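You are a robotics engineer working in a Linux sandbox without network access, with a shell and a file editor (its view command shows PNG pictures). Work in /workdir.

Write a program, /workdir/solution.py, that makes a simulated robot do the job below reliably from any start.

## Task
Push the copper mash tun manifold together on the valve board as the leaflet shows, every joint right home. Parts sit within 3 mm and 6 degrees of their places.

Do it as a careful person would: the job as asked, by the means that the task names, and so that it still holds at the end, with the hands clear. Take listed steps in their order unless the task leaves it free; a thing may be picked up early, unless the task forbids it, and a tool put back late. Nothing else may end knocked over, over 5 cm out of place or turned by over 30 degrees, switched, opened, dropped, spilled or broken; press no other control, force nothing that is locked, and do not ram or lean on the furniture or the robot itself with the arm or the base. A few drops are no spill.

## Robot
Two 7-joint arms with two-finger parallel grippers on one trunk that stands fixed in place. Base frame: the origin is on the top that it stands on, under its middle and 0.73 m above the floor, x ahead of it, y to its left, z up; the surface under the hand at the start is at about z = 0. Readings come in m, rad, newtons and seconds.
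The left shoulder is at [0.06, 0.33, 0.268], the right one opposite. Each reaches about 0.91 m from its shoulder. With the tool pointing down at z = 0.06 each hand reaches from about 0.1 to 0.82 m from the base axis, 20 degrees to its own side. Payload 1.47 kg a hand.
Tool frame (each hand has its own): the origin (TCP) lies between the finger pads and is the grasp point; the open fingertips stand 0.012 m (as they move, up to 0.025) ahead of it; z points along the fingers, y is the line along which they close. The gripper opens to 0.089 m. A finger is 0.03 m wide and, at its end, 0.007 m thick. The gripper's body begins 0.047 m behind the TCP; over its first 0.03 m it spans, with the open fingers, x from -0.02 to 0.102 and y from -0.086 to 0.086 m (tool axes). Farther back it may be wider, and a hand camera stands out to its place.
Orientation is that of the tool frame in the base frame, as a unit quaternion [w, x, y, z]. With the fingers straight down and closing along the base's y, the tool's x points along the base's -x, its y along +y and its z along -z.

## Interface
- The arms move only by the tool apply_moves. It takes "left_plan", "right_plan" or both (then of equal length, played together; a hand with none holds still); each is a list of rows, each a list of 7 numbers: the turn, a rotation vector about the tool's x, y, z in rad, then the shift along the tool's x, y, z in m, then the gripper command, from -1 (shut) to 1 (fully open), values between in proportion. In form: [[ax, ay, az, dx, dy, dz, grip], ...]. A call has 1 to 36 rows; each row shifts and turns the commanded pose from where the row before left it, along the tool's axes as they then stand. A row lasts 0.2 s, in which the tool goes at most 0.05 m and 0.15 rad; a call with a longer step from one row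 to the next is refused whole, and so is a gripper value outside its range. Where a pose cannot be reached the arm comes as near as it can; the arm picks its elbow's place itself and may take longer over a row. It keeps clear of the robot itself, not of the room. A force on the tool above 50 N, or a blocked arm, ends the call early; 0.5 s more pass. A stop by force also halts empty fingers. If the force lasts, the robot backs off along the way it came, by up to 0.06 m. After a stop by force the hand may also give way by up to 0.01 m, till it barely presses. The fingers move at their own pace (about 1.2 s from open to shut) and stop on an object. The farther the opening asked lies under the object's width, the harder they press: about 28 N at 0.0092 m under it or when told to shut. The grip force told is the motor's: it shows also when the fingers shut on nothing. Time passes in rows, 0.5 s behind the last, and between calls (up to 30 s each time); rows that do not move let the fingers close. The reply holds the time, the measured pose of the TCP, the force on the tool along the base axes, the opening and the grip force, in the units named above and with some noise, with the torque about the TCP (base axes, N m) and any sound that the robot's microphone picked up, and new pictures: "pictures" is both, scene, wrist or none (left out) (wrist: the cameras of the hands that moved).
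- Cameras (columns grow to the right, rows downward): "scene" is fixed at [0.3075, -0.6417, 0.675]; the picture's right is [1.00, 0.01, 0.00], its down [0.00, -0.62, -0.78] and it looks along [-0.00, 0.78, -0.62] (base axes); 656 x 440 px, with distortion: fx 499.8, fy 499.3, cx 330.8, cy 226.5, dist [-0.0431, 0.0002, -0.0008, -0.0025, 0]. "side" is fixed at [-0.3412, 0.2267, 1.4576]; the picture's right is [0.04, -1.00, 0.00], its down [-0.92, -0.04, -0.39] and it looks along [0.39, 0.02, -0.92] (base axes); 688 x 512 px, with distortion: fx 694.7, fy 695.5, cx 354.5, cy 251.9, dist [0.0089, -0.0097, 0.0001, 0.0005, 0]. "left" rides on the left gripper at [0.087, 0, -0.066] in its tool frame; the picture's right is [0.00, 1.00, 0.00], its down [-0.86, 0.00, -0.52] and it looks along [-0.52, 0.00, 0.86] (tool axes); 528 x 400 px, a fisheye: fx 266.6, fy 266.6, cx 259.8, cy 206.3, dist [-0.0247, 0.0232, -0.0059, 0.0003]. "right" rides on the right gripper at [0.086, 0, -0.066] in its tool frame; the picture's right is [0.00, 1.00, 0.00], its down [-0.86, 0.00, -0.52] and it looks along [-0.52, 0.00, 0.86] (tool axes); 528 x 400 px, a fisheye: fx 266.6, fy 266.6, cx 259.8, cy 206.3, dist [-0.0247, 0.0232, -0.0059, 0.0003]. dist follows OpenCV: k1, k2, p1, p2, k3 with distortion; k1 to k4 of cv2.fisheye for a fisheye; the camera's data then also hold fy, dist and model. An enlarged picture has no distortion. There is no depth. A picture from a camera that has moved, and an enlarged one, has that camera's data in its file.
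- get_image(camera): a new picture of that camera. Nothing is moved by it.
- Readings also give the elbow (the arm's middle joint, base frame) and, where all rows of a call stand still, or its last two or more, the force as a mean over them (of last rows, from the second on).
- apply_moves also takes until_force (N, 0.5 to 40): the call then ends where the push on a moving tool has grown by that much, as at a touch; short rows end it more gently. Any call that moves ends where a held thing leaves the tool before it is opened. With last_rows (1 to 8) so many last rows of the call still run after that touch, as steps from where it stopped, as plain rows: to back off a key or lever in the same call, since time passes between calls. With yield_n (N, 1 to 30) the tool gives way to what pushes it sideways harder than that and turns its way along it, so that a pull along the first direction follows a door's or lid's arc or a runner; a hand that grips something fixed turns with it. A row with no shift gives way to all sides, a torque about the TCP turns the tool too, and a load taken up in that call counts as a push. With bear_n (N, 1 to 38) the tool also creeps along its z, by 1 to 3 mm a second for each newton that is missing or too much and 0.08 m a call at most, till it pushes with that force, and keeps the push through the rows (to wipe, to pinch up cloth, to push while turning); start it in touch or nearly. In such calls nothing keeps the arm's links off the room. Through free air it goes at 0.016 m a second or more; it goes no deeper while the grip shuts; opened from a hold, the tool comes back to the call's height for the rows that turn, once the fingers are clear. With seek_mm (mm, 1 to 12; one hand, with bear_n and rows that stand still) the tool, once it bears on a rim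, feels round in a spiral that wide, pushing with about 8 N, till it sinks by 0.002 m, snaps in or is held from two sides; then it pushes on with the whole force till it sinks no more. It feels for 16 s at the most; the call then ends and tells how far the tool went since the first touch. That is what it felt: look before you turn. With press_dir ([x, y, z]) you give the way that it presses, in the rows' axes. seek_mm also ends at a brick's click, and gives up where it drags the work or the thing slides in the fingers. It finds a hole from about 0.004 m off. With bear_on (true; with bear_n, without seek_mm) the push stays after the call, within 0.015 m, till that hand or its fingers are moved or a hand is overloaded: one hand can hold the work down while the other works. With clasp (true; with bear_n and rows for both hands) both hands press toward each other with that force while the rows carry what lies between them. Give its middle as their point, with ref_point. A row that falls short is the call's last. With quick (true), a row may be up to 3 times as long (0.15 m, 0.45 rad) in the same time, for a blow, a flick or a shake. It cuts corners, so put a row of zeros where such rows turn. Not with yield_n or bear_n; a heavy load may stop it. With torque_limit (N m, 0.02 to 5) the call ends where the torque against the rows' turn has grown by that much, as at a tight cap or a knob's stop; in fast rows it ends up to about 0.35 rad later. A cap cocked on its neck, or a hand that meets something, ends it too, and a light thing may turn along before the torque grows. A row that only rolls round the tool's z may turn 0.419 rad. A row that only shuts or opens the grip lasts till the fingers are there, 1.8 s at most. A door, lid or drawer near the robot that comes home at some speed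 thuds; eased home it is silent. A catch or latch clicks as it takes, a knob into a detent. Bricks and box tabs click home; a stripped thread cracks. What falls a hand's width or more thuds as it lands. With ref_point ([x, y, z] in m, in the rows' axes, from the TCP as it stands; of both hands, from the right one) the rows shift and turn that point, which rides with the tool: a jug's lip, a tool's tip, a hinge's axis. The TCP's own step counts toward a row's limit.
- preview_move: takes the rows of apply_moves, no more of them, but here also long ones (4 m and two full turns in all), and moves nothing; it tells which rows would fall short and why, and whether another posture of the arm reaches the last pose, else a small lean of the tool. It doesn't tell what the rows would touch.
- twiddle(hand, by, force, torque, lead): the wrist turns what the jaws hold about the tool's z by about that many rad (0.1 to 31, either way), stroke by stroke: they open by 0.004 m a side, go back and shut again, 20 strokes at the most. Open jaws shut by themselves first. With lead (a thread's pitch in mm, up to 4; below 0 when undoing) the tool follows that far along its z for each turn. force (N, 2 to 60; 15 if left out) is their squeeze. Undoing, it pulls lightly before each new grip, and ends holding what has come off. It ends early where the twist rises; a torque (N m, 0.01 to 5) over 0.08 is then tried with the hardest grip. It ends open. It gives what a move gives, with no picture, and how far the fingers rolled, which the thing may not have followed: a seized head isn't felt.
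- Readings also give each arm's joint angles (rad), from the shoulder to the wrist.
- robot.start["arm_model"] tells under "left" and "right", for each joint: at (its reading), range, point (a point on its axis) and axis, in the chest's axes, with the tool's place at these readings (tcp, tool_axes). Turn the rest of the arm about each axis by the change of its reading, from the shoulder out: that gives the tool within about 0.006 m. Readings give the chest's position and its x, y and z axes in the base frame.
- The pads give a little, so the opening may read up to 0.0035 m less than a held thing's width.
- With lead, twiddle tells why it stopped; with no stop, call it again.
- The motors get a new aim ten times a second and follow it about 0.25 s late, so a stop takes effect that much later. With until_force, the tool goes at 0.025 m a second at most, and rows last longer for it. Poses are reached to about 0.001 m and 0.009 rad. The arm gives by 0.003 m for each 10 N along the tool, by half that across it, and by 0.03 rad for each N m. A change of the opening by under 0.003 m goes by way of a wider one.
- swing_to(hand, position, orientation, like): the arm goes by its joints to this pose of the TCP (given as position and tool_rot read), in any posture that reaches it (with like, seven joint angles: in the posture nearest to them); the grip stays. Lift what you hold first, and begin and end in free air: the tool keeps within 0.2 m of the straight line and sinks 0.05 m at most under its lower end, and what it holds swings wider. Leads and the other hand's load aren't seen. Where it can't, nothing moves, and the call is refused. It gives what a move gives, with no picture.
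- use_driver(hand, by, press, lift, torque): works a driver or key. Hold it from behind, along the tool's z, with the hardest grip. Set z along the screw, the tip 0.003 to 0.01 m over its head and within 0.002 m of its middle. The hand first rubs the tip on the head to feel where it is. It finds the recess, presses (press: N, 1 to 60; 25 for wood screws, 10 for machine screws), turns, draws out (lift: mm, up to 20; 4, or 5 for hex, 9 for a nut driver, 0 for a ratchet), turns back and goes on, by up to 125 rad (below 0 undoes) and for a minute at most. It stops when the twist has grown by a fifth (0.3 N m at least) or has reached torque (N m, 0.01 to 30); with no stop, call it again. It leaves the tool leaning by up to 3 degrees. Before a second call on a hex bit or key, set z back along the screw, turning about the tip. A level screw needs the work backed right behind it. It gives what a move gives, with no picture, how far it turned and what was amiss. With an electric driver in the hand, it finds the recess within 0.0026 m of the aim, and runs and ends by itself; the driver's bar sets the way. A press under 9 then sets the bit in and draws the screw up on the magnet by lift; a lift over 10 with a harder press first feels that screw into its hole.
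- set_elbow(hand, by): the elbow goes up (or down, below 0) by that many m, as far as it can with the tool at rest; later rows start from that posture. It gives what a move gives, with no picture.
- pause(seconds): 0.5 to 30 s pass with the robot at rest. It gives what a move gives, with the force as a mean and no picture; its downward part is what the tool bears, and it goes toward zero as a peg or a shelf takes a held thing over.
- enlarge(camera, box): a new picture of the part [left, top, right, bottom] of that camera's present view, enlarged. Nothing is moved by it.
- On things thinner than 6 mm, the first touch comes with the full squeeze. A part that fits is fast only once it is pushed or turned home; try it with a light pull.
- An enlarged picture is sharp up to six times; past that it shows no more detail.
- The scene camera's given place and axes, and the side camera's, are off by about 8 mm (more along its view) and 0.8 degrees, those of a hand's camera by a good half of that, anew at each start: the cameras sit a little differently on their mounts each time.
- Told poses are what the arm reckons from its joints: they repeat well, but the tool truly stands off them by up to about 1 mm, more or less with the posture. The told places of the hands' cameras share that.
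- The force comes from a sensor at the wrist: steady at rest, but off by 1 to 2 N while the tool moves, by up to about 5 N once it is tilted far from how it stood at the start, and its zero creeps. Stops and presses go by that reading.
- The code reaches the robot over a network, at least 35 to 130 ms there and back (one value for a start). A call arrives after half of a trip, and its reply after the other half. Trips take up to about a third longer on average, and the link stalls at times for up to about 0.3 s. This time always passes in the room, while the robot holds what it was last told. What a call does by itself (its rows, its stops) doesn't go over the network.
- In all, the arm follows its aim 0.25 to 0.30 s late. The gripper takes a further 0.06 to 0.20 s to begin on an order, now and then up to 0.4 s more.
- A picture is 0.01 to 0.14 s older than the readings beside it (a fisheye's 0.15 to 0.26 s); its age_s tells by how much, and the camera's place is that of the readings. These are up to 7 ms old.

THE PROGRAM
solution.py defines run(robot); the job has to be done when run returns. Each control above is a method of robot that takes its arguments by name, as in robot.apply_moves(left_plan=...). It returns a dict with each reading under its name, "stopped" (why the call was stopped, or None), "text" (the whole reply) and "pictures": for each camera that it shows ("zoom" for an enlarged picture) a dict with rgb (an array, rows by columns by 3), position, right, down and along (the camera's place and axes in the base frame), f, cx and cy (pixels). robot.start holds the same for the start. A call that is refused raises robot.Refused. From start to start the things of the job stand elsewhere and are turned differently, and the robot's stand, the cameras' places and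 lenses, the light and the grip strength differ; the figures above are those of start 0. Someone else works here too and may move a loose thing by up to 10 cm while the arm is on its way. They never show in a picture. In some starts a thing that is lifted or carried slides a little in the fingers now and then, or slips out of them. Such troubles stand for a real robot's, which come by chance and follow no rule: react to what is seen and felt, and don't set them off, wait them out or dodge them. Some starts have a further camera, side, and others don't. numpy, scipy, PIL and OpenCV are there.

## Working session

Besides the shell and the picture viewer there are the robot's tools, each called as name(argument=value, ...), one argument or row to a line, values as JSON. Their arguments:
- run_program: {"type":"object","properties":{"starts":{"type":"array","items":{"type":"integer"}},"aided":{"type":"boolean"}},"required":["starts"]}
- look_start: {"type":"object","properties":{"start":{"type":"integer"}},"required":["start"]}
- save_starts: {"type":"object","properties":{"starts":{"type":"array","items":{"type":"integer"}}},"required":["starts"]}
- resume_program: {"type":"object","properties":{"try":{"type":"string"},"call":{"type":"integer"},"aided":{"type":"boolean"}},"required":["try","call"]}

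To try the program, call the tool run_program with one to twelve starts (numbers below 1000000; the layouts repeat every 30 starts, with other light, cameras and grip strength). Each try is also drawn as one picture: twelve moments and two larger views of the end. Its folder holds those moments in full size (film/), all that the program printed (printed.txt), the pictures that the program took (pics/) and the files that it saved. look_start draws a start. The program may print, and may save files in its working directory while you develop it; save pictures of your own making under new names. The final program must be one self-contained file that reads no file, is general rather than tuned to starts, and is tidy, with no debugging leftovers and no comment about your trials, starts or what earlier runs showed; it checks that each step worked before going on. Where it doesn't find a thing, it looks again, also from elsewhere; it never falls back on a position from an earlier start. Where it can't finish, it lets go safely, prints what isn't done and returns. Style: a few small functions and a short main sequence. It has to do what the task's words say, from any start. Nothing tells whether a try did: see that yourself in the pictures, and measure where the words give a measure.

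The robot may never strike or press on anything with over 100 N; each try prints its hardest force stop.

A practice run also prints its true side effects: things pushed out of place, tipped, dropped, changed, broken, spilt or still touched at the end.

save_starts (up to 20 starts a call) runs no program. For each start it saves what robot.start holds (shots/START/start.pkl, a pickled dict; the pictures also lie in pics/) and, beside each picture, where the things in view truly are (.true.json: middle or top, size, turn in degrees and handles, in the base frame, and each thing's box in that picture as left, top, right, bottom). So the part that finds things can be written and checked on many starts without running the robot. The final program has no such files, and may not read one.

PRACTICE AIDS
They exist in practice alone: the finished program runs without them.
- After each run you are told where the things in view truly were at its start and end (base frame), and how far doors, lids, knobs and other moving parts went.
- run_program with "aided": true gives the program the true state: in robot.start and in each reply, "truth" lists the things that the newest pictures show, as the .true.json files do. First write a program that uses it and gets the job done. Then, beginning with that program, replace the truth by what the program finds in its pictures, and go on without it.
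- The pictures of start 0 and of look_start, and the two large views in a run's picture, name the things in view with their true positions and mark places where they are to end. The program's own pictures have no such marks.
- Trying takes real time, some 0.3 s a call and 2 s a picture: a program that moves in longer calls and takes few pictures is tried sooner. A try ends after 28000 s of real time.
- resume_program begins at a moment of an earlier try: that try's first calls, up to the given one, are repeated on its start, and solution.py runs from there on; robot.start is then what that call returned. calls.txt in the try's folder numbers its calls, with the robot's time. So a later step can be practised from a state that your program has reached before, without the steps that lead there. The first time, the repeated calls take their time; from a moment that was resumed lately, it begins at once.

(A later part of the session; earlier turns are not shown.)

```bash
cd /workdir && cat src/60_grip.py src/70_join.py src/90_main.py
```

```text
# ---------------------------------------------------------------- gripping and moving parts
# A grip closes at a point of the part, either square to a round leg or along a fixed axis.
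# Each part's first grip is the one that leaves its joint free.

Grip = namedtuple('Grip', 'cost point axis round width')
ACROSS, OFFSET = LEG + SOCKET, (LEG - SOCKET) / 2
GRIPS = {
    'tee': [Grip(0, OFFSET * Y, Y, False, ACROSS), Grip(0.3, 0 * X, X, False, 2 * LEG), Grip(0.3, 0.005 * Y, UP, False, 2 * SOCKET)]
    + [Grip(0.6, 0.031 * leg, leg, True, 2 * SOCKET) for leg in (X, -X, Y)],
    'elbow': [Grip(0, 0.01 * leg + OFFSET * other, other, False, ACROSS) for leg, other in ((X, Y), (Y, X))]
    + [Grip(0.3, 0.007 * (X + Y), UP, False, 2 * SOCKET), Grip(0.3, OFFSET * (X + Y), unit(X - Y), False, 2 ** 0.5 * ACROSS)]
    + [Grip(0.6, 0.031 * leg, leg, True, 2 * SOCKET) for leg in (X, Y)],
    'short pipe': [Grip(20 * abs(at), at * X, X, True, 2 * PIPE) for at in (-0.012, 0, 0.012, -0.024, 0.024)]
    + [Grip(0.4 + 30 * abs(at), at * Y, X, False, 0.0456) for at in (0, 0.008, -0.008)],
    'drilled pipe': [Grip(10 * abs(at), at * X, X, True, 2 * PIPE) for at in (0.03, 0, -0.03, 0.05, -0.05, 0.07, -0.07)],
    'stop end': [Grip(40 * abs(at), at * X, X, True, 2 * SOCKET) for at in (0, 0.008, -0.008)]
    + [Grip(0.4 + 30 * abs(at), at * Y, X, False, 0.0216) for at in (0, 0.008, -0.008)],
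}
LEANS = (0, 0.3, -0.3, 0.55, -0.55, -0.7, 0.8, 1.05)
Hold = namedtuple('Hold', 'cost arm T width opening')


def gripping_pose(part, grip, sense, lean):
    """The hand's pose for a grip, with the pads' lower corner a little below the point gripped."""
    axis = part.T[:3, :3] @ grip.axis
    y = sense * (unit(np.cross(UP + 1e-6 * Y, axis)) if grip.round else axis)
    z = unit(y * y[2] - UP)
    R = np.column_stack([np.cross(y, z), y, z]) @ turn(lean * Y)
    depth = 0.0085 if part.kind in FITTINGS or lean else 0.0075
    inward = min(0.015, 0.5 * depth / max(abs(np.sin(lean)), 1e-6))
    on_pad = (np.sign(lean) * (inward - 0.015), 0, fingertip(grip.width) - (depth - inward * abs(np.sin(lean))) / np.cos(lean))
    return pose(placed(part.T, grip.point) - R @ on_pad, R)


def way_down(T):
    return [backed(T, rise) for rise in (0, 0.015, 0.03, 0.06, 0.09, 0.12)]


def reaches(arm, *poses):
    return arm.posture(over(poses[0]), *poses) is not None


def holds(bench, part, grips, leans, *without):
    """The ways in which a hand can come down on a part and grip it, the best first."""
    things, options = bench.obstacles(part, *without), []
    floor = Thing('table', flat(z=max(0, placed(part.T, CORNERS[part.kind])[:, 2].min() - 0.001)))
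    for grip, sense, lean in product(grips, (1, -1), leans):
        if not grip.round and abs(part.T[2, :3] @ grip.axis) > 0.6:
            continue
        T = gripping_pose(part, grip, sense, lean)
        for spare in (0.012, 0.006):
            free = min(room(hand_balls(S, grip.width + spare), things) for S in way_down(T))
            if free > 0.001 and room(hand_balls(T, grip.width + spare), [floor, part]) > 0.001:
                cost = grip.cost + 0.8 * abs(lean) + 2 * abs(T[2, 1]) + 0.002 / spare + 0.002 / free
                options += [Hold(cost + bench.strain(arm, T) + bench.setbacks(arm, over(T)), arm, T, grip.width, grip.width + spare)
                            for arm in bench.arms]
                break
    return (hold for hold in sorted(options, key=lambda hold: hold.cost) if reaches(hold.arm, hold.T))


def descend(bench, arm, T):
    """Come down to a pose: briskly over the board, whose things are known, and elsewhere feeling the way."""
    known = room(np.array([[*T[:2, 3], 0, 0]]), [bench.on_board('slab')]) < 0
    if arm.move(T, **({} if known else {'until_force': 6})) or not arm.is_at(T):
        raise Trouble('the hand met something on its way down')


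def grasp(bench, part, hold):
    """Grip a part after a last look at it, and note how it sits in the hand."""
    arm, relative = hold.arm, inv(part.T) @ hold.T
    bench.travel(arm, over(hold.T))
    bench.misses.append((arm, over(hold.T)))
    arm.grip = 2 * max(hold.opening, 0.05) / FULL_OPENING - 1
    descend(bench, arm, backed(hold.T, 0.05))
    if not confirmed(part, arm.zoom(part.place, 2 * SPAN[part.kind] + 0.03), bench.in_sight()):
        raise Trouble(f'the {part.kind} has moved')
    arm.jaws(hold.opening)
    T = part.T @ relative
    arm.creep(backed(T, 0.024), step=0.01)
    arm.creep(T, step=0.004, until_force=5)
    if apart(arm.now, T) > 0.003:
        raise Trouble('a finger landed on something')
    arm.jaws(hold.width - 0.012)
    off = inv(T) @ arm.now       # the jaws centre the part between them; the rest of the arm's error stays
    off = pose(off[:3, 3] * (1, 0, 1), turn(angles(off[:3, :3]) * Y))
    arm.width, arm.origin = hold.width, arm.now
    if not arm.holds():
        arm.let_go()
        raise Trouble(f'the fingers missed the {part.kind}')
    arm.cargo = Thing(part.kind, inv(relative @ off))
    bench.loose.remove(part)


def release(bench, arm):
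    """Let go of the cargo where it is and draw back."""
    bench.loose += arm.carried()
    arm.let_go()


def lift(bench, arm):
    """Raise the cargo, unless something holds it down."""
    arm.creep(backed(arm.origin, 0.004))
    if arm.move(backed(arm.origin, 0.02), step=0.005, until_force=5):
        arm.move(arm.origin, step=0.004)
        release(bench, arm)
        raise Trouble('the part does not come up with the hand')
    arm.move(over(arm.aim))


def resting_places(bench, part, seat):
    """Free places on the board where a part can lie flat, the nearest to its seat first."""
    things, places = [thing for thing in bench.obstacles(part) if thing.kind not in ('slab', 'strip')], []
    for x, y, yaw in grid([*np.arange(-6, 1) * PITCH / 2, 0.047, 0.08, 0.115], (0.062, 0.115, 0.155), circle(4)):
        T = bench.board.T @ flat(x, y, RADIUS[part.kind], yaw)
        balls = part_balls(part.kind, T)
        if room(balls, things) > 0.01 and room(balls * (1, 1, 0, 0), [bench.on_board('strip', -BOARD_TOP)]) > 0.004:
            places.append((3 * apart(T, seat) + 0.4 * angle_between(T, seat), Thing(part.kind, T)))
    return [place for _, place in sorted(places, key=lambda place: place[0])]


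def laying_pose(bench, part, hold, rest):
    """The hand's pose that lays a held part at a pose of rest, and how far the part then drops; or None."""
    relative = inv(part.T) @ hold.T
    bottom = part_balls(part.kind, rest)[:, 2].min()
    lowest = min(bottom, hand_balls(rest @ relative, hold.opening)[:, 2:].dot((1, -1)).min())
    T = shifted(rest @ relative, (BOARD_TOP - lowest) * UP)
    if T[2, 2] > -0.42 or not reaches(hold.arm, T):
        return None
    things = [thing for thing in bench.obstacles(part) if thing.kind != 'slab']
    balls = [np.vstack([hand_balls(S, hold.opening), part_balls(part.kind, S @ inv(relative))]) for S in way_down(T)]
    return (T, bottom - lowest) if min(room(each, things) for each in balls) > 0.003 else None


def plan_fetch(bench, part, number):
    """The best grip on a part and the hand's pose that lays it flat where it can be taken to its seat; or None.

    A part that stands or leans may be let go with a share of its tilt left, so that it topples flat.
    """
    places, options = resting_places(bench, part, bench.board.T @ STEPS[number].seat), []
    onward = cache(lambda place: getattr(plan_join(bench, place, number, part), 'cost', 5))
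    hinge = part.tilt * unit(np.cross(UP, part.T[:3, 2])) @ part.T[:3, :3]
    for hold in islice(holds(bench, part, GRIPS[part.kind], LEANS), 24):
        for share, place in product((0, 0.3, 0.6) if part.tilt > 0.3 else (0,), places):
            cost = hold.cost + 3 * share * part.tilt
            if any(option[0] < cost + 1.4 for option in options):
                break
            if laying := laying_pose(bench, part, hold, place.T @ pose(rotation=turn(share * hinge))):
                T, drop = laying
                options.append((cost + 300 * drop + bench.setbacks(hold.arm, over(T)) + onward(place), hold, T))
    return min(options, key=lambda option: option[0])[1:] if options else None


def fetch(bench, part, hold, T):
    """Carry a part to the board and lay it down there."""
    arm, relative = hold.arm, inv(bench.board.T) @ T
    grasp(bench, part, hold)
    lift(bench, arm)
    bench.travel(arm, over(T))
    bench.track_board(arm)
    T = bench.board.T @ relative
    descend(bench, arm, backed(T, 0.018))
    arm.move(shifted(T, -0.006 * UP), step=0.002, until_force=3)
    release(bench, arm)


def put_back(bench, arm):
    """Set the cargo down where it came from, feeling the way, or else right below the hand."""
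    with suppress(Trouble):
        bench.travel(arm, over(arm.origin))
    with suppress(Trouble):
        home = arm.is_at(over(arm.origin))
        arm.move(shifted(arm.origin, -0.003 * UP) if home else at_height(arm.now, 0.02), step=0.004, until_force=4)
    release(bench, arm)


def pushing_pose(part, way, heading, lean):
    """Shut fingers just behind a part, with their tips at the height of its middle."""
    T = hand_pose((0, 0, 0), heading, lean)
    balls = hand_balls(T, 0)[:, :3]
    tips = balls[balls[:, 2] < balls[:, 2].min() + 0.012]
    T = shifted(T, part.place - (*tips.mean(0)[:2], tips[:, 2].min() + 0.001))
    behind = (placed(part.T, CORNERS[part.kind]) @ way).min() - ((tips + T[:3, 3]) @ way).max()
    return shifted(T, (behind - 0.006) * way)


def plan_shove(bench, part):
    """An arm and its path that push a part out to where it can be gripped, by the shortest free way; or None."""
    things, shares = bench.obstacles(part), np.linspace(0, 1, 7)
    snug = min(room(part_balls(part.kind, part.T), things), 0) - 0.001
    for length, bearing in product((0.025, 0.05, 0.09, 0.13), heading_of(part.T) + circle(8)):
        way = turn(bearing * UP) @ X
        end = Thing(part.kind, shifted(part.T, length * way))
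        if (not 0.08 < end.place[0] < 0.55
                or any(room(part_balls(part.kind, between(part.T, end.T, share)), things) < snug for share in shares)
                or all(hold.cost > 1.6 for hold in holds(bench, end, GRIPS[part.kind], LEANS, part))):
            continue
        for aside, lean, skew, side in product((0, 0.007, -0.007), LEANS[:-1], (0, 0.25, -0.25, 0.5, -0.5), circle(4)):
            start = shifted(pushing_pose(part, way, bearing + side + skew, lean), aside * np.cross(UP, way))
            goal = shifted(start, (length + 0.006) * way)
            path = way_down(start) + [between(start, goal, share) for share in shares] + way_down(goal)
            for arm in bench.arms if all(room(hand_balls(T, 0), things) > 0.002 for T in path) else ():
                if not bench.setbacks(arm, over(start)) and reaches(arm, start, goal):
                    return arm, start, goal
    return None


def shove(bench, part, arm, start, goal):
    """Push a part along the table with shut fingers."""
    way = unit((goal - start)[:3, 3])
    bench.travel(arm, over(start))
    bench.misses.append((arm, over(start)))
    arm.jaws(0)
    if arm.move(start, until_force=5) or not arm.is_at(start):
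        raise Trouble('the hand met something on its way down')
    arm.move(goal, step=0.004, until_force=8)
    part.T = shifted(part.T, max((arm.now - start)[:3, 3] @ way - 0.006, 0) * way)
    clear = shifted(arm.aim, -0.004 * way)
    arm.move(clear, over(clear))
    arm.jaws(0.05)


# ---------------------------------------------------------------- joining

# A joint has little play, so the part comes at it askew, hooks its leading edge and then straightens.
# Rows: how far its nose is past the mouth (mm), how far aside (mm), how far turned (degrees).
HOOK = np.array([(-8, 3, 20), (-3.6, 3, 20), (-1.6, 2.5, 20), (-1.6, -1.4, 20), (1.6, -1.4, 12), (4.6, -0.7, 0), (8, 0, 0)])
Joining = namedtuple('Joining', 'cost lie hold side')
SAG = pose((0, 0, -0.0007), turn(-0.047 * Y))       # of a short pipe that is held at one end only


def nose(kind):
    return CORNERS[kind][:, 0].max()


def mouth_of(bench, number):
    """Where the joint for a step begins, as its host truly lies; its axes are those of the step's seat."""
    step = STEPS[number]
    mouth = step.seat @ flat(nose(step.kind) - DEPTH)
    host = bench.fitted[step.host].T @ inv(STEPS[step.host].seat) if step.host >= 0 else bench.board.T
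    height = AXIS if step.kind in ('drilled pipe', 'stop end') else SOCKET - 0.0002
    return flat(*(host @ mouth)[:2, 3], BOARD_TOP + height, heading_of(bench.board.T @ mouth))


def standoff(bench, number):
    """Where a part is held while it is measured against its joint."""
    return mouth_of(bench, number) @ flat(-0.016 - nose(STEPS[number].kind), 0, 0.012)


def entry(bench, number, side):
    """The poses that take a part into its joint's mouth."""
    kind, mouth = STEPS[number].kind, mouth_of(bench, number)
    aside = side if kind.endswith('pipe') else -side
    return [mouth @ flat(past, aside * off, 0, side * yaw) @ flat(-nose(kind)) for past, off, yaw in HOOK * (1e-3, 1e-3, np.pi / 180)]


def depth_in(bench, part, number):
    """How deep a part is in the joint of a step; 0 if it is not in it."""
    T = inv(mouth_of(bench, number)) @ part.T
    tip = placed(T, nose(part.kind) * X)
    return tip[0] if T[0, 0] > 0.93 and norm(tip[1:]) < 0.004 and 0.002 < tip[0] < DEPTH + 0.005 else 0


def plan_join(bench, part, number, *without):
    """For a part that lies on the board: which way round it goes in, the grip, and the side to come from; or None."""
    seat, things, options = bench.board.T @ STEPS[number].seat, bench.obstacles(part, *without), []
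    others = [thing for thing in bench.in_sight(part, bench.fitted.get(STEPS[number].host), *without) if thing.kind != 'stub']
    leeway = {side: min(room(part_balls(part.kind, T), others) for T in entry(bench, number, side)) for side in (1, -1)}
    sides = [side for side in sorted(leeway, key=lambda side: -min(leeway[side], 0.01)) if leeway[side] > 0.002]
    for lie in [part.T, part.T @ flat(yaw=np.pi)] if part.kind.endswith('pipe') else [part.T]:
        for hold in holds(bench, Thing(part.kind, lie), GRIPS[part.kind][:1], (0, 0.25, 0.5, -0.25), part, *without):
            relative = inv(lie) @ hold.T
            blind = 0.8 * (relative[0, 0] < 0) - 2 * min(hold.T[2, 0], 0)      # the camera had better see the joint
            cost = hold.cost + bench.strain(hold.arm, seat @ relative) + blind + 0.1 * angle_between(lie, seat)
            for side in sides if all(cost < option.cost for option in options) else ():
                poses = [T @ relative for T in [standoff(bench, number), *entry(bench, number, side), seat]]
                if min(room(hand_balls(T, hold.opening), things) for T in poses) > 0.0015 and reaches(hold.arm, *poses):
                    options.append(Joining(cost, lie, hold, side))
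                    break
    return options[-1] if options else None


def line_up(bench, arm, number):
    """Hold the cargo before its joint and measure both in one picture, unless the cargo hides the joint."""
    bench.travel(arm, over(standoff(bench, number) @ inv(arm.cargo.T)))
    bench.track_board(arm)
    descend(bench, arm, backed(standoff(bench, number) @ inv(arm.cargo.T), 0.01))
    arm.creep(standoff(bench, number) @ inv(arm.cargo.T), step=0.01)
    view, part = arm.zoom(mouth_of(bench, number)[:3, 3], 0.13), arm.carried()[0]
    if not confirmed(part, view, bench.in_sight()) or apart(part.T, arm.carried()[0].T) > 0.002:
        raise Trouble(f'the {part.kind} has slipped in the fingers')
    host = bench.fitted.get(STEPS[number].host) or bench.on_board('stub', AXIS)
    if arm.cargo.T[0, 0] > 0 and not confirmed(host, view, bench.in_sight() + [part], reaches=(3, 2, 1.2, 0.8)):
        raise Trouble('the joint is not where it should be')


def hook_in(bench, arm, number, side):
    """Feel the cargo into its joint. Where it catches, back out the same way and tell so."""
    path = [T @ inv(arm.cargo.T) for T in entry(bench, number, side)]
    arm.creep(shifted(path[0], 0.004 * UP), step=0.004)
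    arm.creep(path[0])
    if not arm.creep(*path[1:], step=0.0012, until_force=10):
        return True
    reached = min(range(len(path)), key=lambda i: apart(path[i], arm.now))
    arm.move(*path[max(reached - 1, 0)::-1], step=0.002)
    return False


def push_home(bench, arm, number):
    """Push the cargo along its seat's line to the stop, let go, and measure how it lies."""
    kind, seat = STEPS[number].kind, bench.board.T @ STEPS[number].seat
    mouth = mouth_of(bench, number)
    along = (inv(seat) @ mouth)[0, 3] + DEPTH - nose(kind)
    goal = at_height(seat @ flat(max(along, 0) + 0.001), mouth[2, 3])
    arm.creep(goal @ inv(arm.cargo.T), step=0.001, until_force=8)
    release(bench, arm)
    part = bench.loose[-1]
    part.T = flat(*part.place[:2], BOARD_TOP + AXIS, heading_of(part.T)) @ (SAG if kind == 'short pipe' else flat())
    bench.track_board(arm)
    view = arm.zoom((mouth[:3, 3] + part.place) / 2, 2 * SPAN[kind] + 0.08)
    if STEPS[number].host >= 0:
        confirmed(bench.fitted[STEPS[number].host], view, bench.in_sight())
    if not confirmed(part, view, bench.in_sight()) or not depth_in(bench, part, number):
        raise Trouble(f'the {kind} did not go in')
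    bench.fitted[number] = bench.loose.pop()


def join(bench, part, number, joining):
    """Take a part from the board and push it onto its joint."""
    arm, part.T = joining.hold.arm, joining.lie
    if number > 0 and part.T[:3, 0] @ joining.hold.T[:3, 0] < 0:
        bench.measure(bench.fitted[STEPS[number].host])
    grasp(bench, part, joining.hold)
    lift(bench, arm)
    for _ in range(2):
        line_up(bench, arm, number)
        if hook_in(bench, arm, number, joining.side):
            return push_home(bench, arm, number)
    raise Trouble(f'the {part.kind} catches on the rim')


# ---------------------------------------------------------------- the job

ATTEMPTS = 14


def next_part(bench, kind):
    """The loose part of a kind that is nearest to hand; the table is searched anew if none is known."""
    for x, shift in ((0.33, 0), (0.25, 0.1), (0.42, -0.1), (None, None)):
        parts = [part for part in bench.loose if part.kind == kind]
        if parts:
            return min(parts, key=lambda part: norm(part.place - bench.centre()) - bench.lies_ready(part))
        if x:
            bench.survey(x, shift)
    raise Trouble(f'no loose {kind} is in sight')


def advance(bench, number):
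    """Bring the part for a step one stage on: out into the open, onto the board, or into its joint."""
    part = bench.examine(next_part(bench, STEPS[number].kind))
    if way := bench.lies_ready(part) and plan_join(bench, part, number):
        join(bench, part, number, way)
    elif way := plan_fetch(bench, part, number):
        fetch(bench, part, *way)
    elif way := plan_shove(bench, part):
        shove(bench, part, *way)
    else:
        raise Trouble(f'no grip on the {part.kind} is free')


def recover(bench):
    """Empty the hands after a setback, and look for a part that has fallen out of one."""
    for arm in bench.both:
        if arm.cargo:
            arm.move(arm.now, arm.now, arm.now)
            if arm.holds():
                put_back(bench, arm)
            else:
                arm.let_go()
                bench.survey()


def fit(bench, number):
    bench.misses.clear()
    for _ in range(ATTEMPTS):
        try:
            advance(bench, number)
        except Trouble as trouble:
            print(f'Step {number + 1}: {trouble}.')
            recover(bench)
        if number in bench.fitted:
            return
    raise Trouble(f'the {STEPS[number].kind} of step {number + 1} could not be fitted')


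def prepare(bench):
    bench.find_board()
    bench.calibrate(bench.arms[0])
    try:
        bench.calibrate(bench.arms[1])
    except Trouble:
        bench.arms = bench.arms[:1]
    bench.survey()


def run(robot):
    bench = Bench(robot)
    try:
        prepare(bench)
        for number in range(len(STEPS)):
            fit(bench, number)
    except Trouble as trouble:
        print(f'Not done: {trouble}. {len(bench.fitted)} of {len(STEPS)} parts are fitted.')
```

```bash
cd /workdir && cat dev/dbg.py dev/mk.sh; ls runs | tail -20; ls dev
```

```text
# ================= dev wrapper
import pickle,time,os,traceback,builtins
np.set_printoptions(precision=4,suppress=True,linewidth=200)
D=dict(t=0,truth=[],n=0,calls=0,t0=time.time())
def log(*a):
    with open('log.txt','a') as f: builtins.print(f"[{D['calls']} {D['t']:.0f}s]",*a,file=f)
print=log
def mm(v): return np.round(np.asarray(v)*1e3,1)
class Spy:
    def __init__(s,r): s._r=r; s.start=r.start; s.Refused=r.Refused; s.note(r.start); D['start']=r.start
    def note(s,r):
        D['t']=r.get('time',D['t']); t=r.get('truth')
        if t: D['truth']=t.get('things',t) if isinstance(t,dict) else t
        for t in D['truth']:
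            if t['name']=='valve board': D['board']=true_T(t)
    def __getattr__(s,n):
        f=getattr(s._r,n)
        def g(**k):
            D['calls']+=1
            try: r=f(**k)
            except s.Refused as e: log('  REFUSED',n,str(e)[:200]); raise
            s.note(r)
            if r.get('stopped'): log('  stop:',r['stopped'].replace('apply_moves stopped','').replace('the force on the tool changed by as much as was asked','FORCE').split(';')[0][:110])
            return r
        return g
def true_T(t):
    kind=t['name'].replace('copper ',''); yaw=t['yaw']+{'tee':180,'elbow':180,'short pipe':0,'valve board':180}.get(kind,90)
    T=flat(*t['centre'],np.radians(yaw))
    if kind=='valve board': return at_height(T,BOARD_TOP)@flat(0.0546,-0.0796)
    return T@flat(-0.00875*(kind=='elbow'),-0.00875*(kind in FITTINGS))
def versus(p):
    c=placed(p.T,(0.00875*(p.kind=='elbow'),0.00875*(p.kind in FITTINGS),0))
    if not D['truth']: return ''
    t=min(D['truth'],key=lambda t:norm(np.array(t['centre'])-c))
    return f"| {t['name']} err {mm(c-t['centre'])} dyaw {(np.degrees(heading_of(p.T)-heading_of(true_T(t)))+180)%360-180:.1f} ttilt {t['tilt']}"
def show(p): return f"{p.kind} {p.place.round(4)} yaw {np.degrees(heading_of(p.T)):.0f} tilt {np.degrees(p.tilt):.1f} q {getattr(p,'quality',0):.2f} {versus(p)}" if p else None
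def draw(v,things,tag):
    im=v.rgb[...,::-1].copy()
    for t in things:
        p,n=v.outline(t.solids(),[],0.005 if t.kind=='board' else 0.001)
        for x,y in v.pixels(p): cv2.circle(im,(int(x*16),int(y*16)),10,(0,255,0),-1,cv2.LINE_AA,4)
    os.makedirs('dbg',exist_ok=True); cv2.imwrite(f"dbg/{D['calls']:04d}_{tag}.jpg",im)
def wrap(owner,name,after):
    f=owner[name] if isinstance(owner,dict) else getattr(owner,name)
    def g(*a,**k):
        t=time.process_time(); r=f(*a,**k); after(r,time.process_time()-t,*a,**k); return r
    owner.__setitem__(name,g) if isinstance(owner,dict) else setattr(owner,name,g)
def _rec(r,dt,views,point,reach,others):
    if r or dt>0.1: log(f'  recognise{len(views)} {dt:.1f}s',show(r) or point.round(3))
    if len(views)>1 or (not r and dt>0.1): draw(views[0],[r] if r else [],'rec')
    if len(views)>1 and (not r or r.quality<0.75): pickle.dump(([{k:x for k,x in v.__dict__.items() if k not in('logs','redness','brightness','blind')} for v in views],point,reach,[(o.kind,o.T) for o in others]),open(f"dbg/{D['calls']:04d}_rec.pkl",'wb'))
wrap(globals(),'recognise',_rec)
def _cal(r,dt,b,arm):
    t=[t for t in D['truth'] if t['name']=='valve board']
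    log('calibrated',arm.name,mm(arm.mount),'board',b.board.place,np.degrees(heading_of(b.board.T)).round(2),'err',t and mm(b.board.place-true_T(t[0])[:3,3]),'leaflet',b.leaflet.place)
wrap(Bench,'calibrate',_cal)
def _fly(r,dt,b,arm,goal):
    q=arm.posture(goal)
    if q is not None and np.abs(q-arm.joints).max()>0.25: log('  posture differs',arm.name,q.round(2),arm.joints.round(2))
wrap(Bench,'fly',_fly)
def _con(r,dt,thing,view,others,*a,**k):
    t=Thing(thing.kind,thing.T); g,n=refine(t,[view],PLANAR,[o for o in others if o is not thing],(0.8,))[0]
    log('  confirmed',r,thing.kind,f'{g*1e3:.0f}/{n*1e3:.0f}',versus(thing) if thing.kind in PARTS else ''); draw(view,[thing],'con_'+thing.kind[:4])
wrap(globals(),'confirmed',_con)
def board_truth():
    return D.get('board')
def _trk(r,dt,b,arm):
    B=board_truth()
    if B is not None: log('  board err',mm((inv(B)@b.board.T)[:2,3]),np.degrees(heading_of(inv(B)@b.board.T)).round(2),'z',arm.now[2,3].round(3))
wrap(Bench,'track_board',_trk)
def table(b):
    B=board_truth(); out=[]
    for n,p in b.fitted.items():
        t=min(D['truth'],key=lambda t:apart(true_T(t),p.T)) if D['truth'] else None
        e=inv(STEPS[n].seat)@inv(b.board.T)@p.T; s=f"{n}:{mm(e[:2,3])}"
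        if t and B is not None and apart(true_T(t),p.T)<0.012:
            e=inv(STEPS[n].seat)@inv(B)@true_T(t); s+=f"T{mm(e[:3,3])}{(np.degrees(heading_of(e))+90)%180-90:.0f}"
        out.append(s)
    return ' '.join(out)
def checkpoint(b):
    arms={a.name:{k:v for k,v in a.__dict__.items() if k not in('robot','fisheye','cargo')} for a in b.both}
    th=lambda t:(t.kind,t.T)
    os.makedirs('ck',exist_ok=True)
    pickle.dump(dict(arms=arms,order=[a.name for a in b.arms],board=th(b.board),leaflet=th(b.leaflet),loose=[th(t) for t in b.loose],fitted={n:th(t) for n,t in b.fitted.items()},start=D['start'],calls=D['calls']),open(f"ck/{D['calls']}.pkl",'wb'))
def _join(r,dt,b,part,n,j): log('JOINED',n,j.hold.arm.name,j.side,round(j.cost,2),table(b)); checkpoint(b)
wrap(globals(),'join',_join)
def _fetch(r,dt,b,part,hold,T): log('FETCHED',part.kind,(inv(b.board.T)@b.loose[-1].T)[:3,3]); checkpoint(b)
wrap(globals(),'fetch',_fetch)
wrap(globals(),'plan_fetch',lambda r,dt,b,part,n:log(f'  plan {dt:.1f}s',r and f'{r[0].arm.name} cost {r[0].cost:.2f} w {r[0].width:.3f} z {r[0].T[:3,2].round(2)} lay z {r[1][:3,2].round(2)}'))
wrap(globals(),'shove',lambda r,dt,b,part,arm,s,g:log('SHOVED',arm.name,part.kind,part.place,(g-s)[:3,3],s[:3,2]))
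def _prep(r,dt,b): log('PREPARED',[a.name for a in b.arms],len(b.loose)); checkpoint(b)
wrap(globals(),'prepare',_prep)
if 'RESUME' in globals():
    ck=pickle.load(open(RESUME,'rb')); _init=Bench.__init__
    def init(b,robot):
        now=robot.start; robot.start=ck['start']; _init(b,robot); robot.start=now; D['start']=ck['start']; D['calls']=ck['calls']
        for a in b.both: a.__dict__.update(ck['arms'][a.name]); a.still=False
        b.arms=[a for n in ck['order'] for a in b.both if a.name==n]
        b.board,b.leaflet=Thing(*ck['board']),Thing(*ck['leaflet']); b.loose=[Thing(*t) for t in ck['loose']]; b.fitted={n:Thing(*t) for n,t in ck['fitted'].items()}
    Bench.__init__=init; prepare=lambda b:None
    _fit=fit; fit=lambda b,n:None if n in b.fitted or n>=globals().get('LAST',99) else _fit(b,n)
def _creep(r,dt,arm,*poses,**k):
    if arm.cargo: log('    creep miss',mm((inv(poses[-1])@arm.now)[:3,3]),'F',(arm.now[:3,:3].T@arm.force).round(1))
wrap(Arm,'creep',_creep)
_run=run
def run(robot):
    try: _run(Spy(robot))
    except Exception: log(traceback.format_exc())
    log('END real',round(time.time()-D['t0']),'cpu',round(time.process_time()))
cd /workdir; cat src/[0-9]*.py $* dev/dbg.py > solution.py; python3 -m py_compile solution.py
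017_start16
017_start8
017_start9
018_start0
018_start16
018_start8
018_start9
019_start0
019_start8
019_start9
020_start0
020_start8
020_start9
021_start4
022_start8
023_start4
024_start0
024_start6
024_start8
024_start9
ba.py
c1.py
corr0L.npy
dbg.py
e1.py
e10.py
e11.py
e12.py
e13.py
e2.py
e3.py
e4.py
e5.py
e6.py
e7.py
e8.py
e9.py
geo.py
kin.py
lib0.py
lib1.py
m1.py
m2.py
mk.sh
mont.py
off.py
p1.py
sh.sh
t1.py
t10.py
t11.py
t12.py
t13.py
t2.py
t3.py
t4.py
t5.py
t6.py
t7.py
t8.py
t9.py
truth.py
```

View /workdir/start0/pics/000_scene.png

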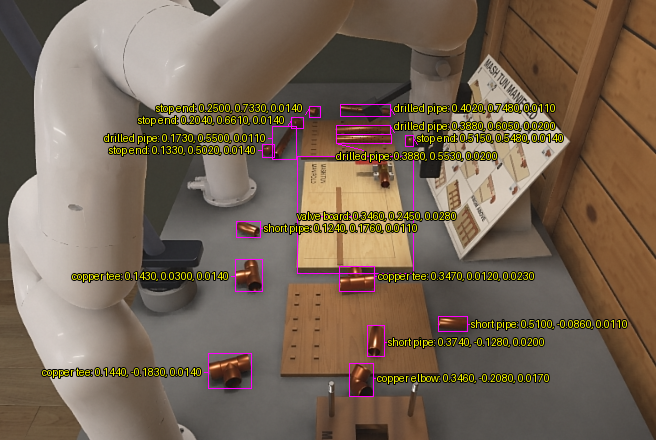

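```bash
cd /workdir && ls runs/024_start9 runs/024_start9/film | head -40; grep -E "Step|JOINED|Trace|Error|END|SHOVED|PREP|Not done|REFUSED" runs/024_start8/log.txt | cut -c1-420; cat shots/0/*scene*.true.json 2>/dev/null | head -60; ls shots/0 shots/0/pics
```

```text
runs/024_start9:
calls.txt
ck
dbg
film
film.png
log.txt
pics
printed.txt
solution.py

runs/024_start9/film:
00_0s.png
01_57s.png
02_111s.png
03_225s.png
04_348s.png
05_534s.png
06_730s.png
07_899s.png
08_1112s.png
09_1521s.png
10_1872s.png
11_2318s.png
[96 128s] PREPARED ['right', 'left'] 15
[154 207s] JOINED 0 right -1 0.95 0:[ 0.7 -0.6]T[ 0.7 -1.2  0. ]0
[211 280s] JOINED 1 right -1 1.3 0:[-0.1  0. ]T[ 0.6 -0.2  0. ]0 1:[-0.2 -0.2]T[ 0.3 -0.1 -1. ]0
[221 296s] Step 3: the tee has moved.
[232 306s] Step 3: the tee is no longer where it was.
[289 387s] JOINED 2 right -1 0.7 0:[-0.1  0. ]T[ 0.6 -0.2  0. ]0 1:[-0.2  0.5]T[ 1.3 -1.1 -1. ]0 2:[ 0.7 -0.5]T[ 1.6 -0.5  0. ]0
[346 458s] JOINED 3 right 1 0.89 0:[-0.1  0. ]T[ 0.6 -0.2  0. ]0 1:[-0.2  0.5]T[ 1.3 -0.1 -1. ]0 2:[ 0.3 -0.1]T[ 1.6 -0.5  0. ]0 3:[-0.2  0.4]T[ 0.3 -0.4 -2. ]0
[364 484s]   REFUSED swing_to it found no way there; nothing moved
[405 538s] JOINED 4 right 1 0.63 0:[-0.1  0. ]T[ 0.6 -0.2  0. ]0 1:[-0.2  0.5]T[ 1.3 -0.1 -1. ]0 2:[ 0.3 -0.1]T[ 1.6 -0.5  0. ]0 3:[ 0.2 -0.9]T[ 1.3 -1.4 -1. ]0 4:[ 1.1 -1.3]T[ 1.7 -1.8  0. ]0
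[462 611s] JOINED 5 right 1 0.89 0:[-0.1  0. ]T[ 0.6 -0.2  0. ]0 1:[-0.2  0.5]T[ 1.3 -0.1 -1. ]0 2:[ 0.3 -0.1]T[ 1.6 -0.5  0. ]0 3:[ 0.2 -0.9]T[ 1.3 -1.4 -1. ]0 4:[ 1.2 -0.7]T[ 1.5 -0.8  0. ]-1 5:[ 1.1 -0.5]T[ 1.3 -0.7 -2. ]0
[519 682s] JOINED 6 right -1 0.63 0:[-0.1  0. ]T[ 0.6 -0.2  0. ]0 1:[-0.2  0.5]T[ 1.3 -0.1 -1. ]0 2:[ 0.3 -0.1]T[ 1.6 -0.5  0. ]0 3:[ 0.2 -0.9]T[ 1.3 -0.4 -1. ]0 4:[ 1.2 -0.7]T[ 1.6 -0.8  0. ]0 5:[1.8 0.5]T[ 2.3  0.3 -1. ]0 6:[1.8 0.1]T[2.9 0.1 0. ]0
[531 712s] SHOVED right drilled pipe [ 0.4163 -0.0619  0.0106] [ 0.056  -0.0009  0.    ] [-0. -0. -1.]
[592 804s] JOINED 7 right 1 1.91 0:[ 1.  -0.6]T[ 0.6 -0.2  0. ]0 1:[-0.2  0.5]T[ 0.3 -1.1 -1. ]0 2:[ 0.3 -0.1]T[ 0.6 -0.5  0. ]0 3:[ 0.2 -0.9]T[ 1.3 -0.4 -1. ]0 4:[ 1.2 -0.7]T[ 1.6 -0.8  0. ]0 5:[1.8 0.5]T[ 2.3  0.3 -1. ]0 6:[1.8 0.1]T[1.9 0.1 0. ]0 7:[0.3 1.1]T[-0.1  1.2 -1. ]0
[652 894s] JOINED 8 right 1 1.75 0:[ 1.  -0.6]T[ 0.7 -1.2  0. ]0 1:[-0.2  0.5]T[ 1.3 -1.1 -1. ]1 2:[ 0.7 -2. ]T[ 1.7 -1.5  0. ]0 3:[ 0.2 -0.9]T[ 1.3 -1.4 -1. ]-2 4:[ 1.2 -0.7]T[ 1.5 -0.8  0. ]-1 5:[1.8 0.5]T[ 1.3 -0.7 -1. ]0 6:[1.8 0.1]T[1.9 0.1 0. ]0 7:[0.3 1.1]T[-0.1  1.2 -1. ]0 8:[2.5 0.5]T[ 2.2  1.3 -1. ]0
[708 972s] JOINED 9 right -1 1.27 0:[ 1.  -0.6]T[ 0.7 -1.2  0. ]0 1:[-0.2  0.5]T[ 1.3 -1.1 -1. ]0 2:[ 0.7 -2. ]T[ 1.7 -1.5  0. ]0 3:[ 0.2 -0.9]T[ 0.3 -1.4 -1. ]-1 4:[-0.6 -0.5]T[-0.2 -1.8  0. ]1 5:[1.8 0.5]T[ 0.3 -1.7 -1. ]-2 6:[1.8 0.1]T[ 0.6 -0.7  0. ]-2 7:[0.3 1.1]T[-0.1  1.2 -1. ]0 8:[2.5 0.5]T[ 2.2  1.3 -1. ]0 9:[ 2.  -1.2]T[ 1.6 -0.8 -1. ]0
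[766 1056s] Step 11: the drilled pipe did not go in.
[814 1117s] Step 11: the drilled pipe has slipped in the fingers.
[844 1161s] Step 11: the drilled pipe has slipped in the fingers.
[860 1191s] Step 11: a fitted elbow is not where it should be.
[884 1222s] Step 11: the drilled pipe has slipped in the fingers.
[900 1247s] Step 11: a fitted elbow is not where it should be.
[910 1260s] Step 11: a fitted elbow is not where it should be.
[920 1272s] Step 11: a fitted elbow is not where it should be.
[930 1286s] Step 11: a fitted elbow is not where it should be.
[940 1298s] Step 11: a fitted elbow is not where it should be.
[950 1310s] Step 11: a fitted elbow is not where it should be.
[960 1323s] Step 11: a fitted elbow is not where it should be.
[960 1323s] Not done: the drilled pipe of step 11 could not be fitted. 10 of 15 parts are fitted.
[960 1323s] END real 1067 cpu 137
shots/0:
pics
start.pkl

shots/0/pics:
000_left.json
000_left.png
000_left.true.json
000_right.json
000_right.png
000_right.true.json
000_scene.json
000_scene.png
000_scene.true.json
000_side.json
000_side.png
000_side.true.json
```

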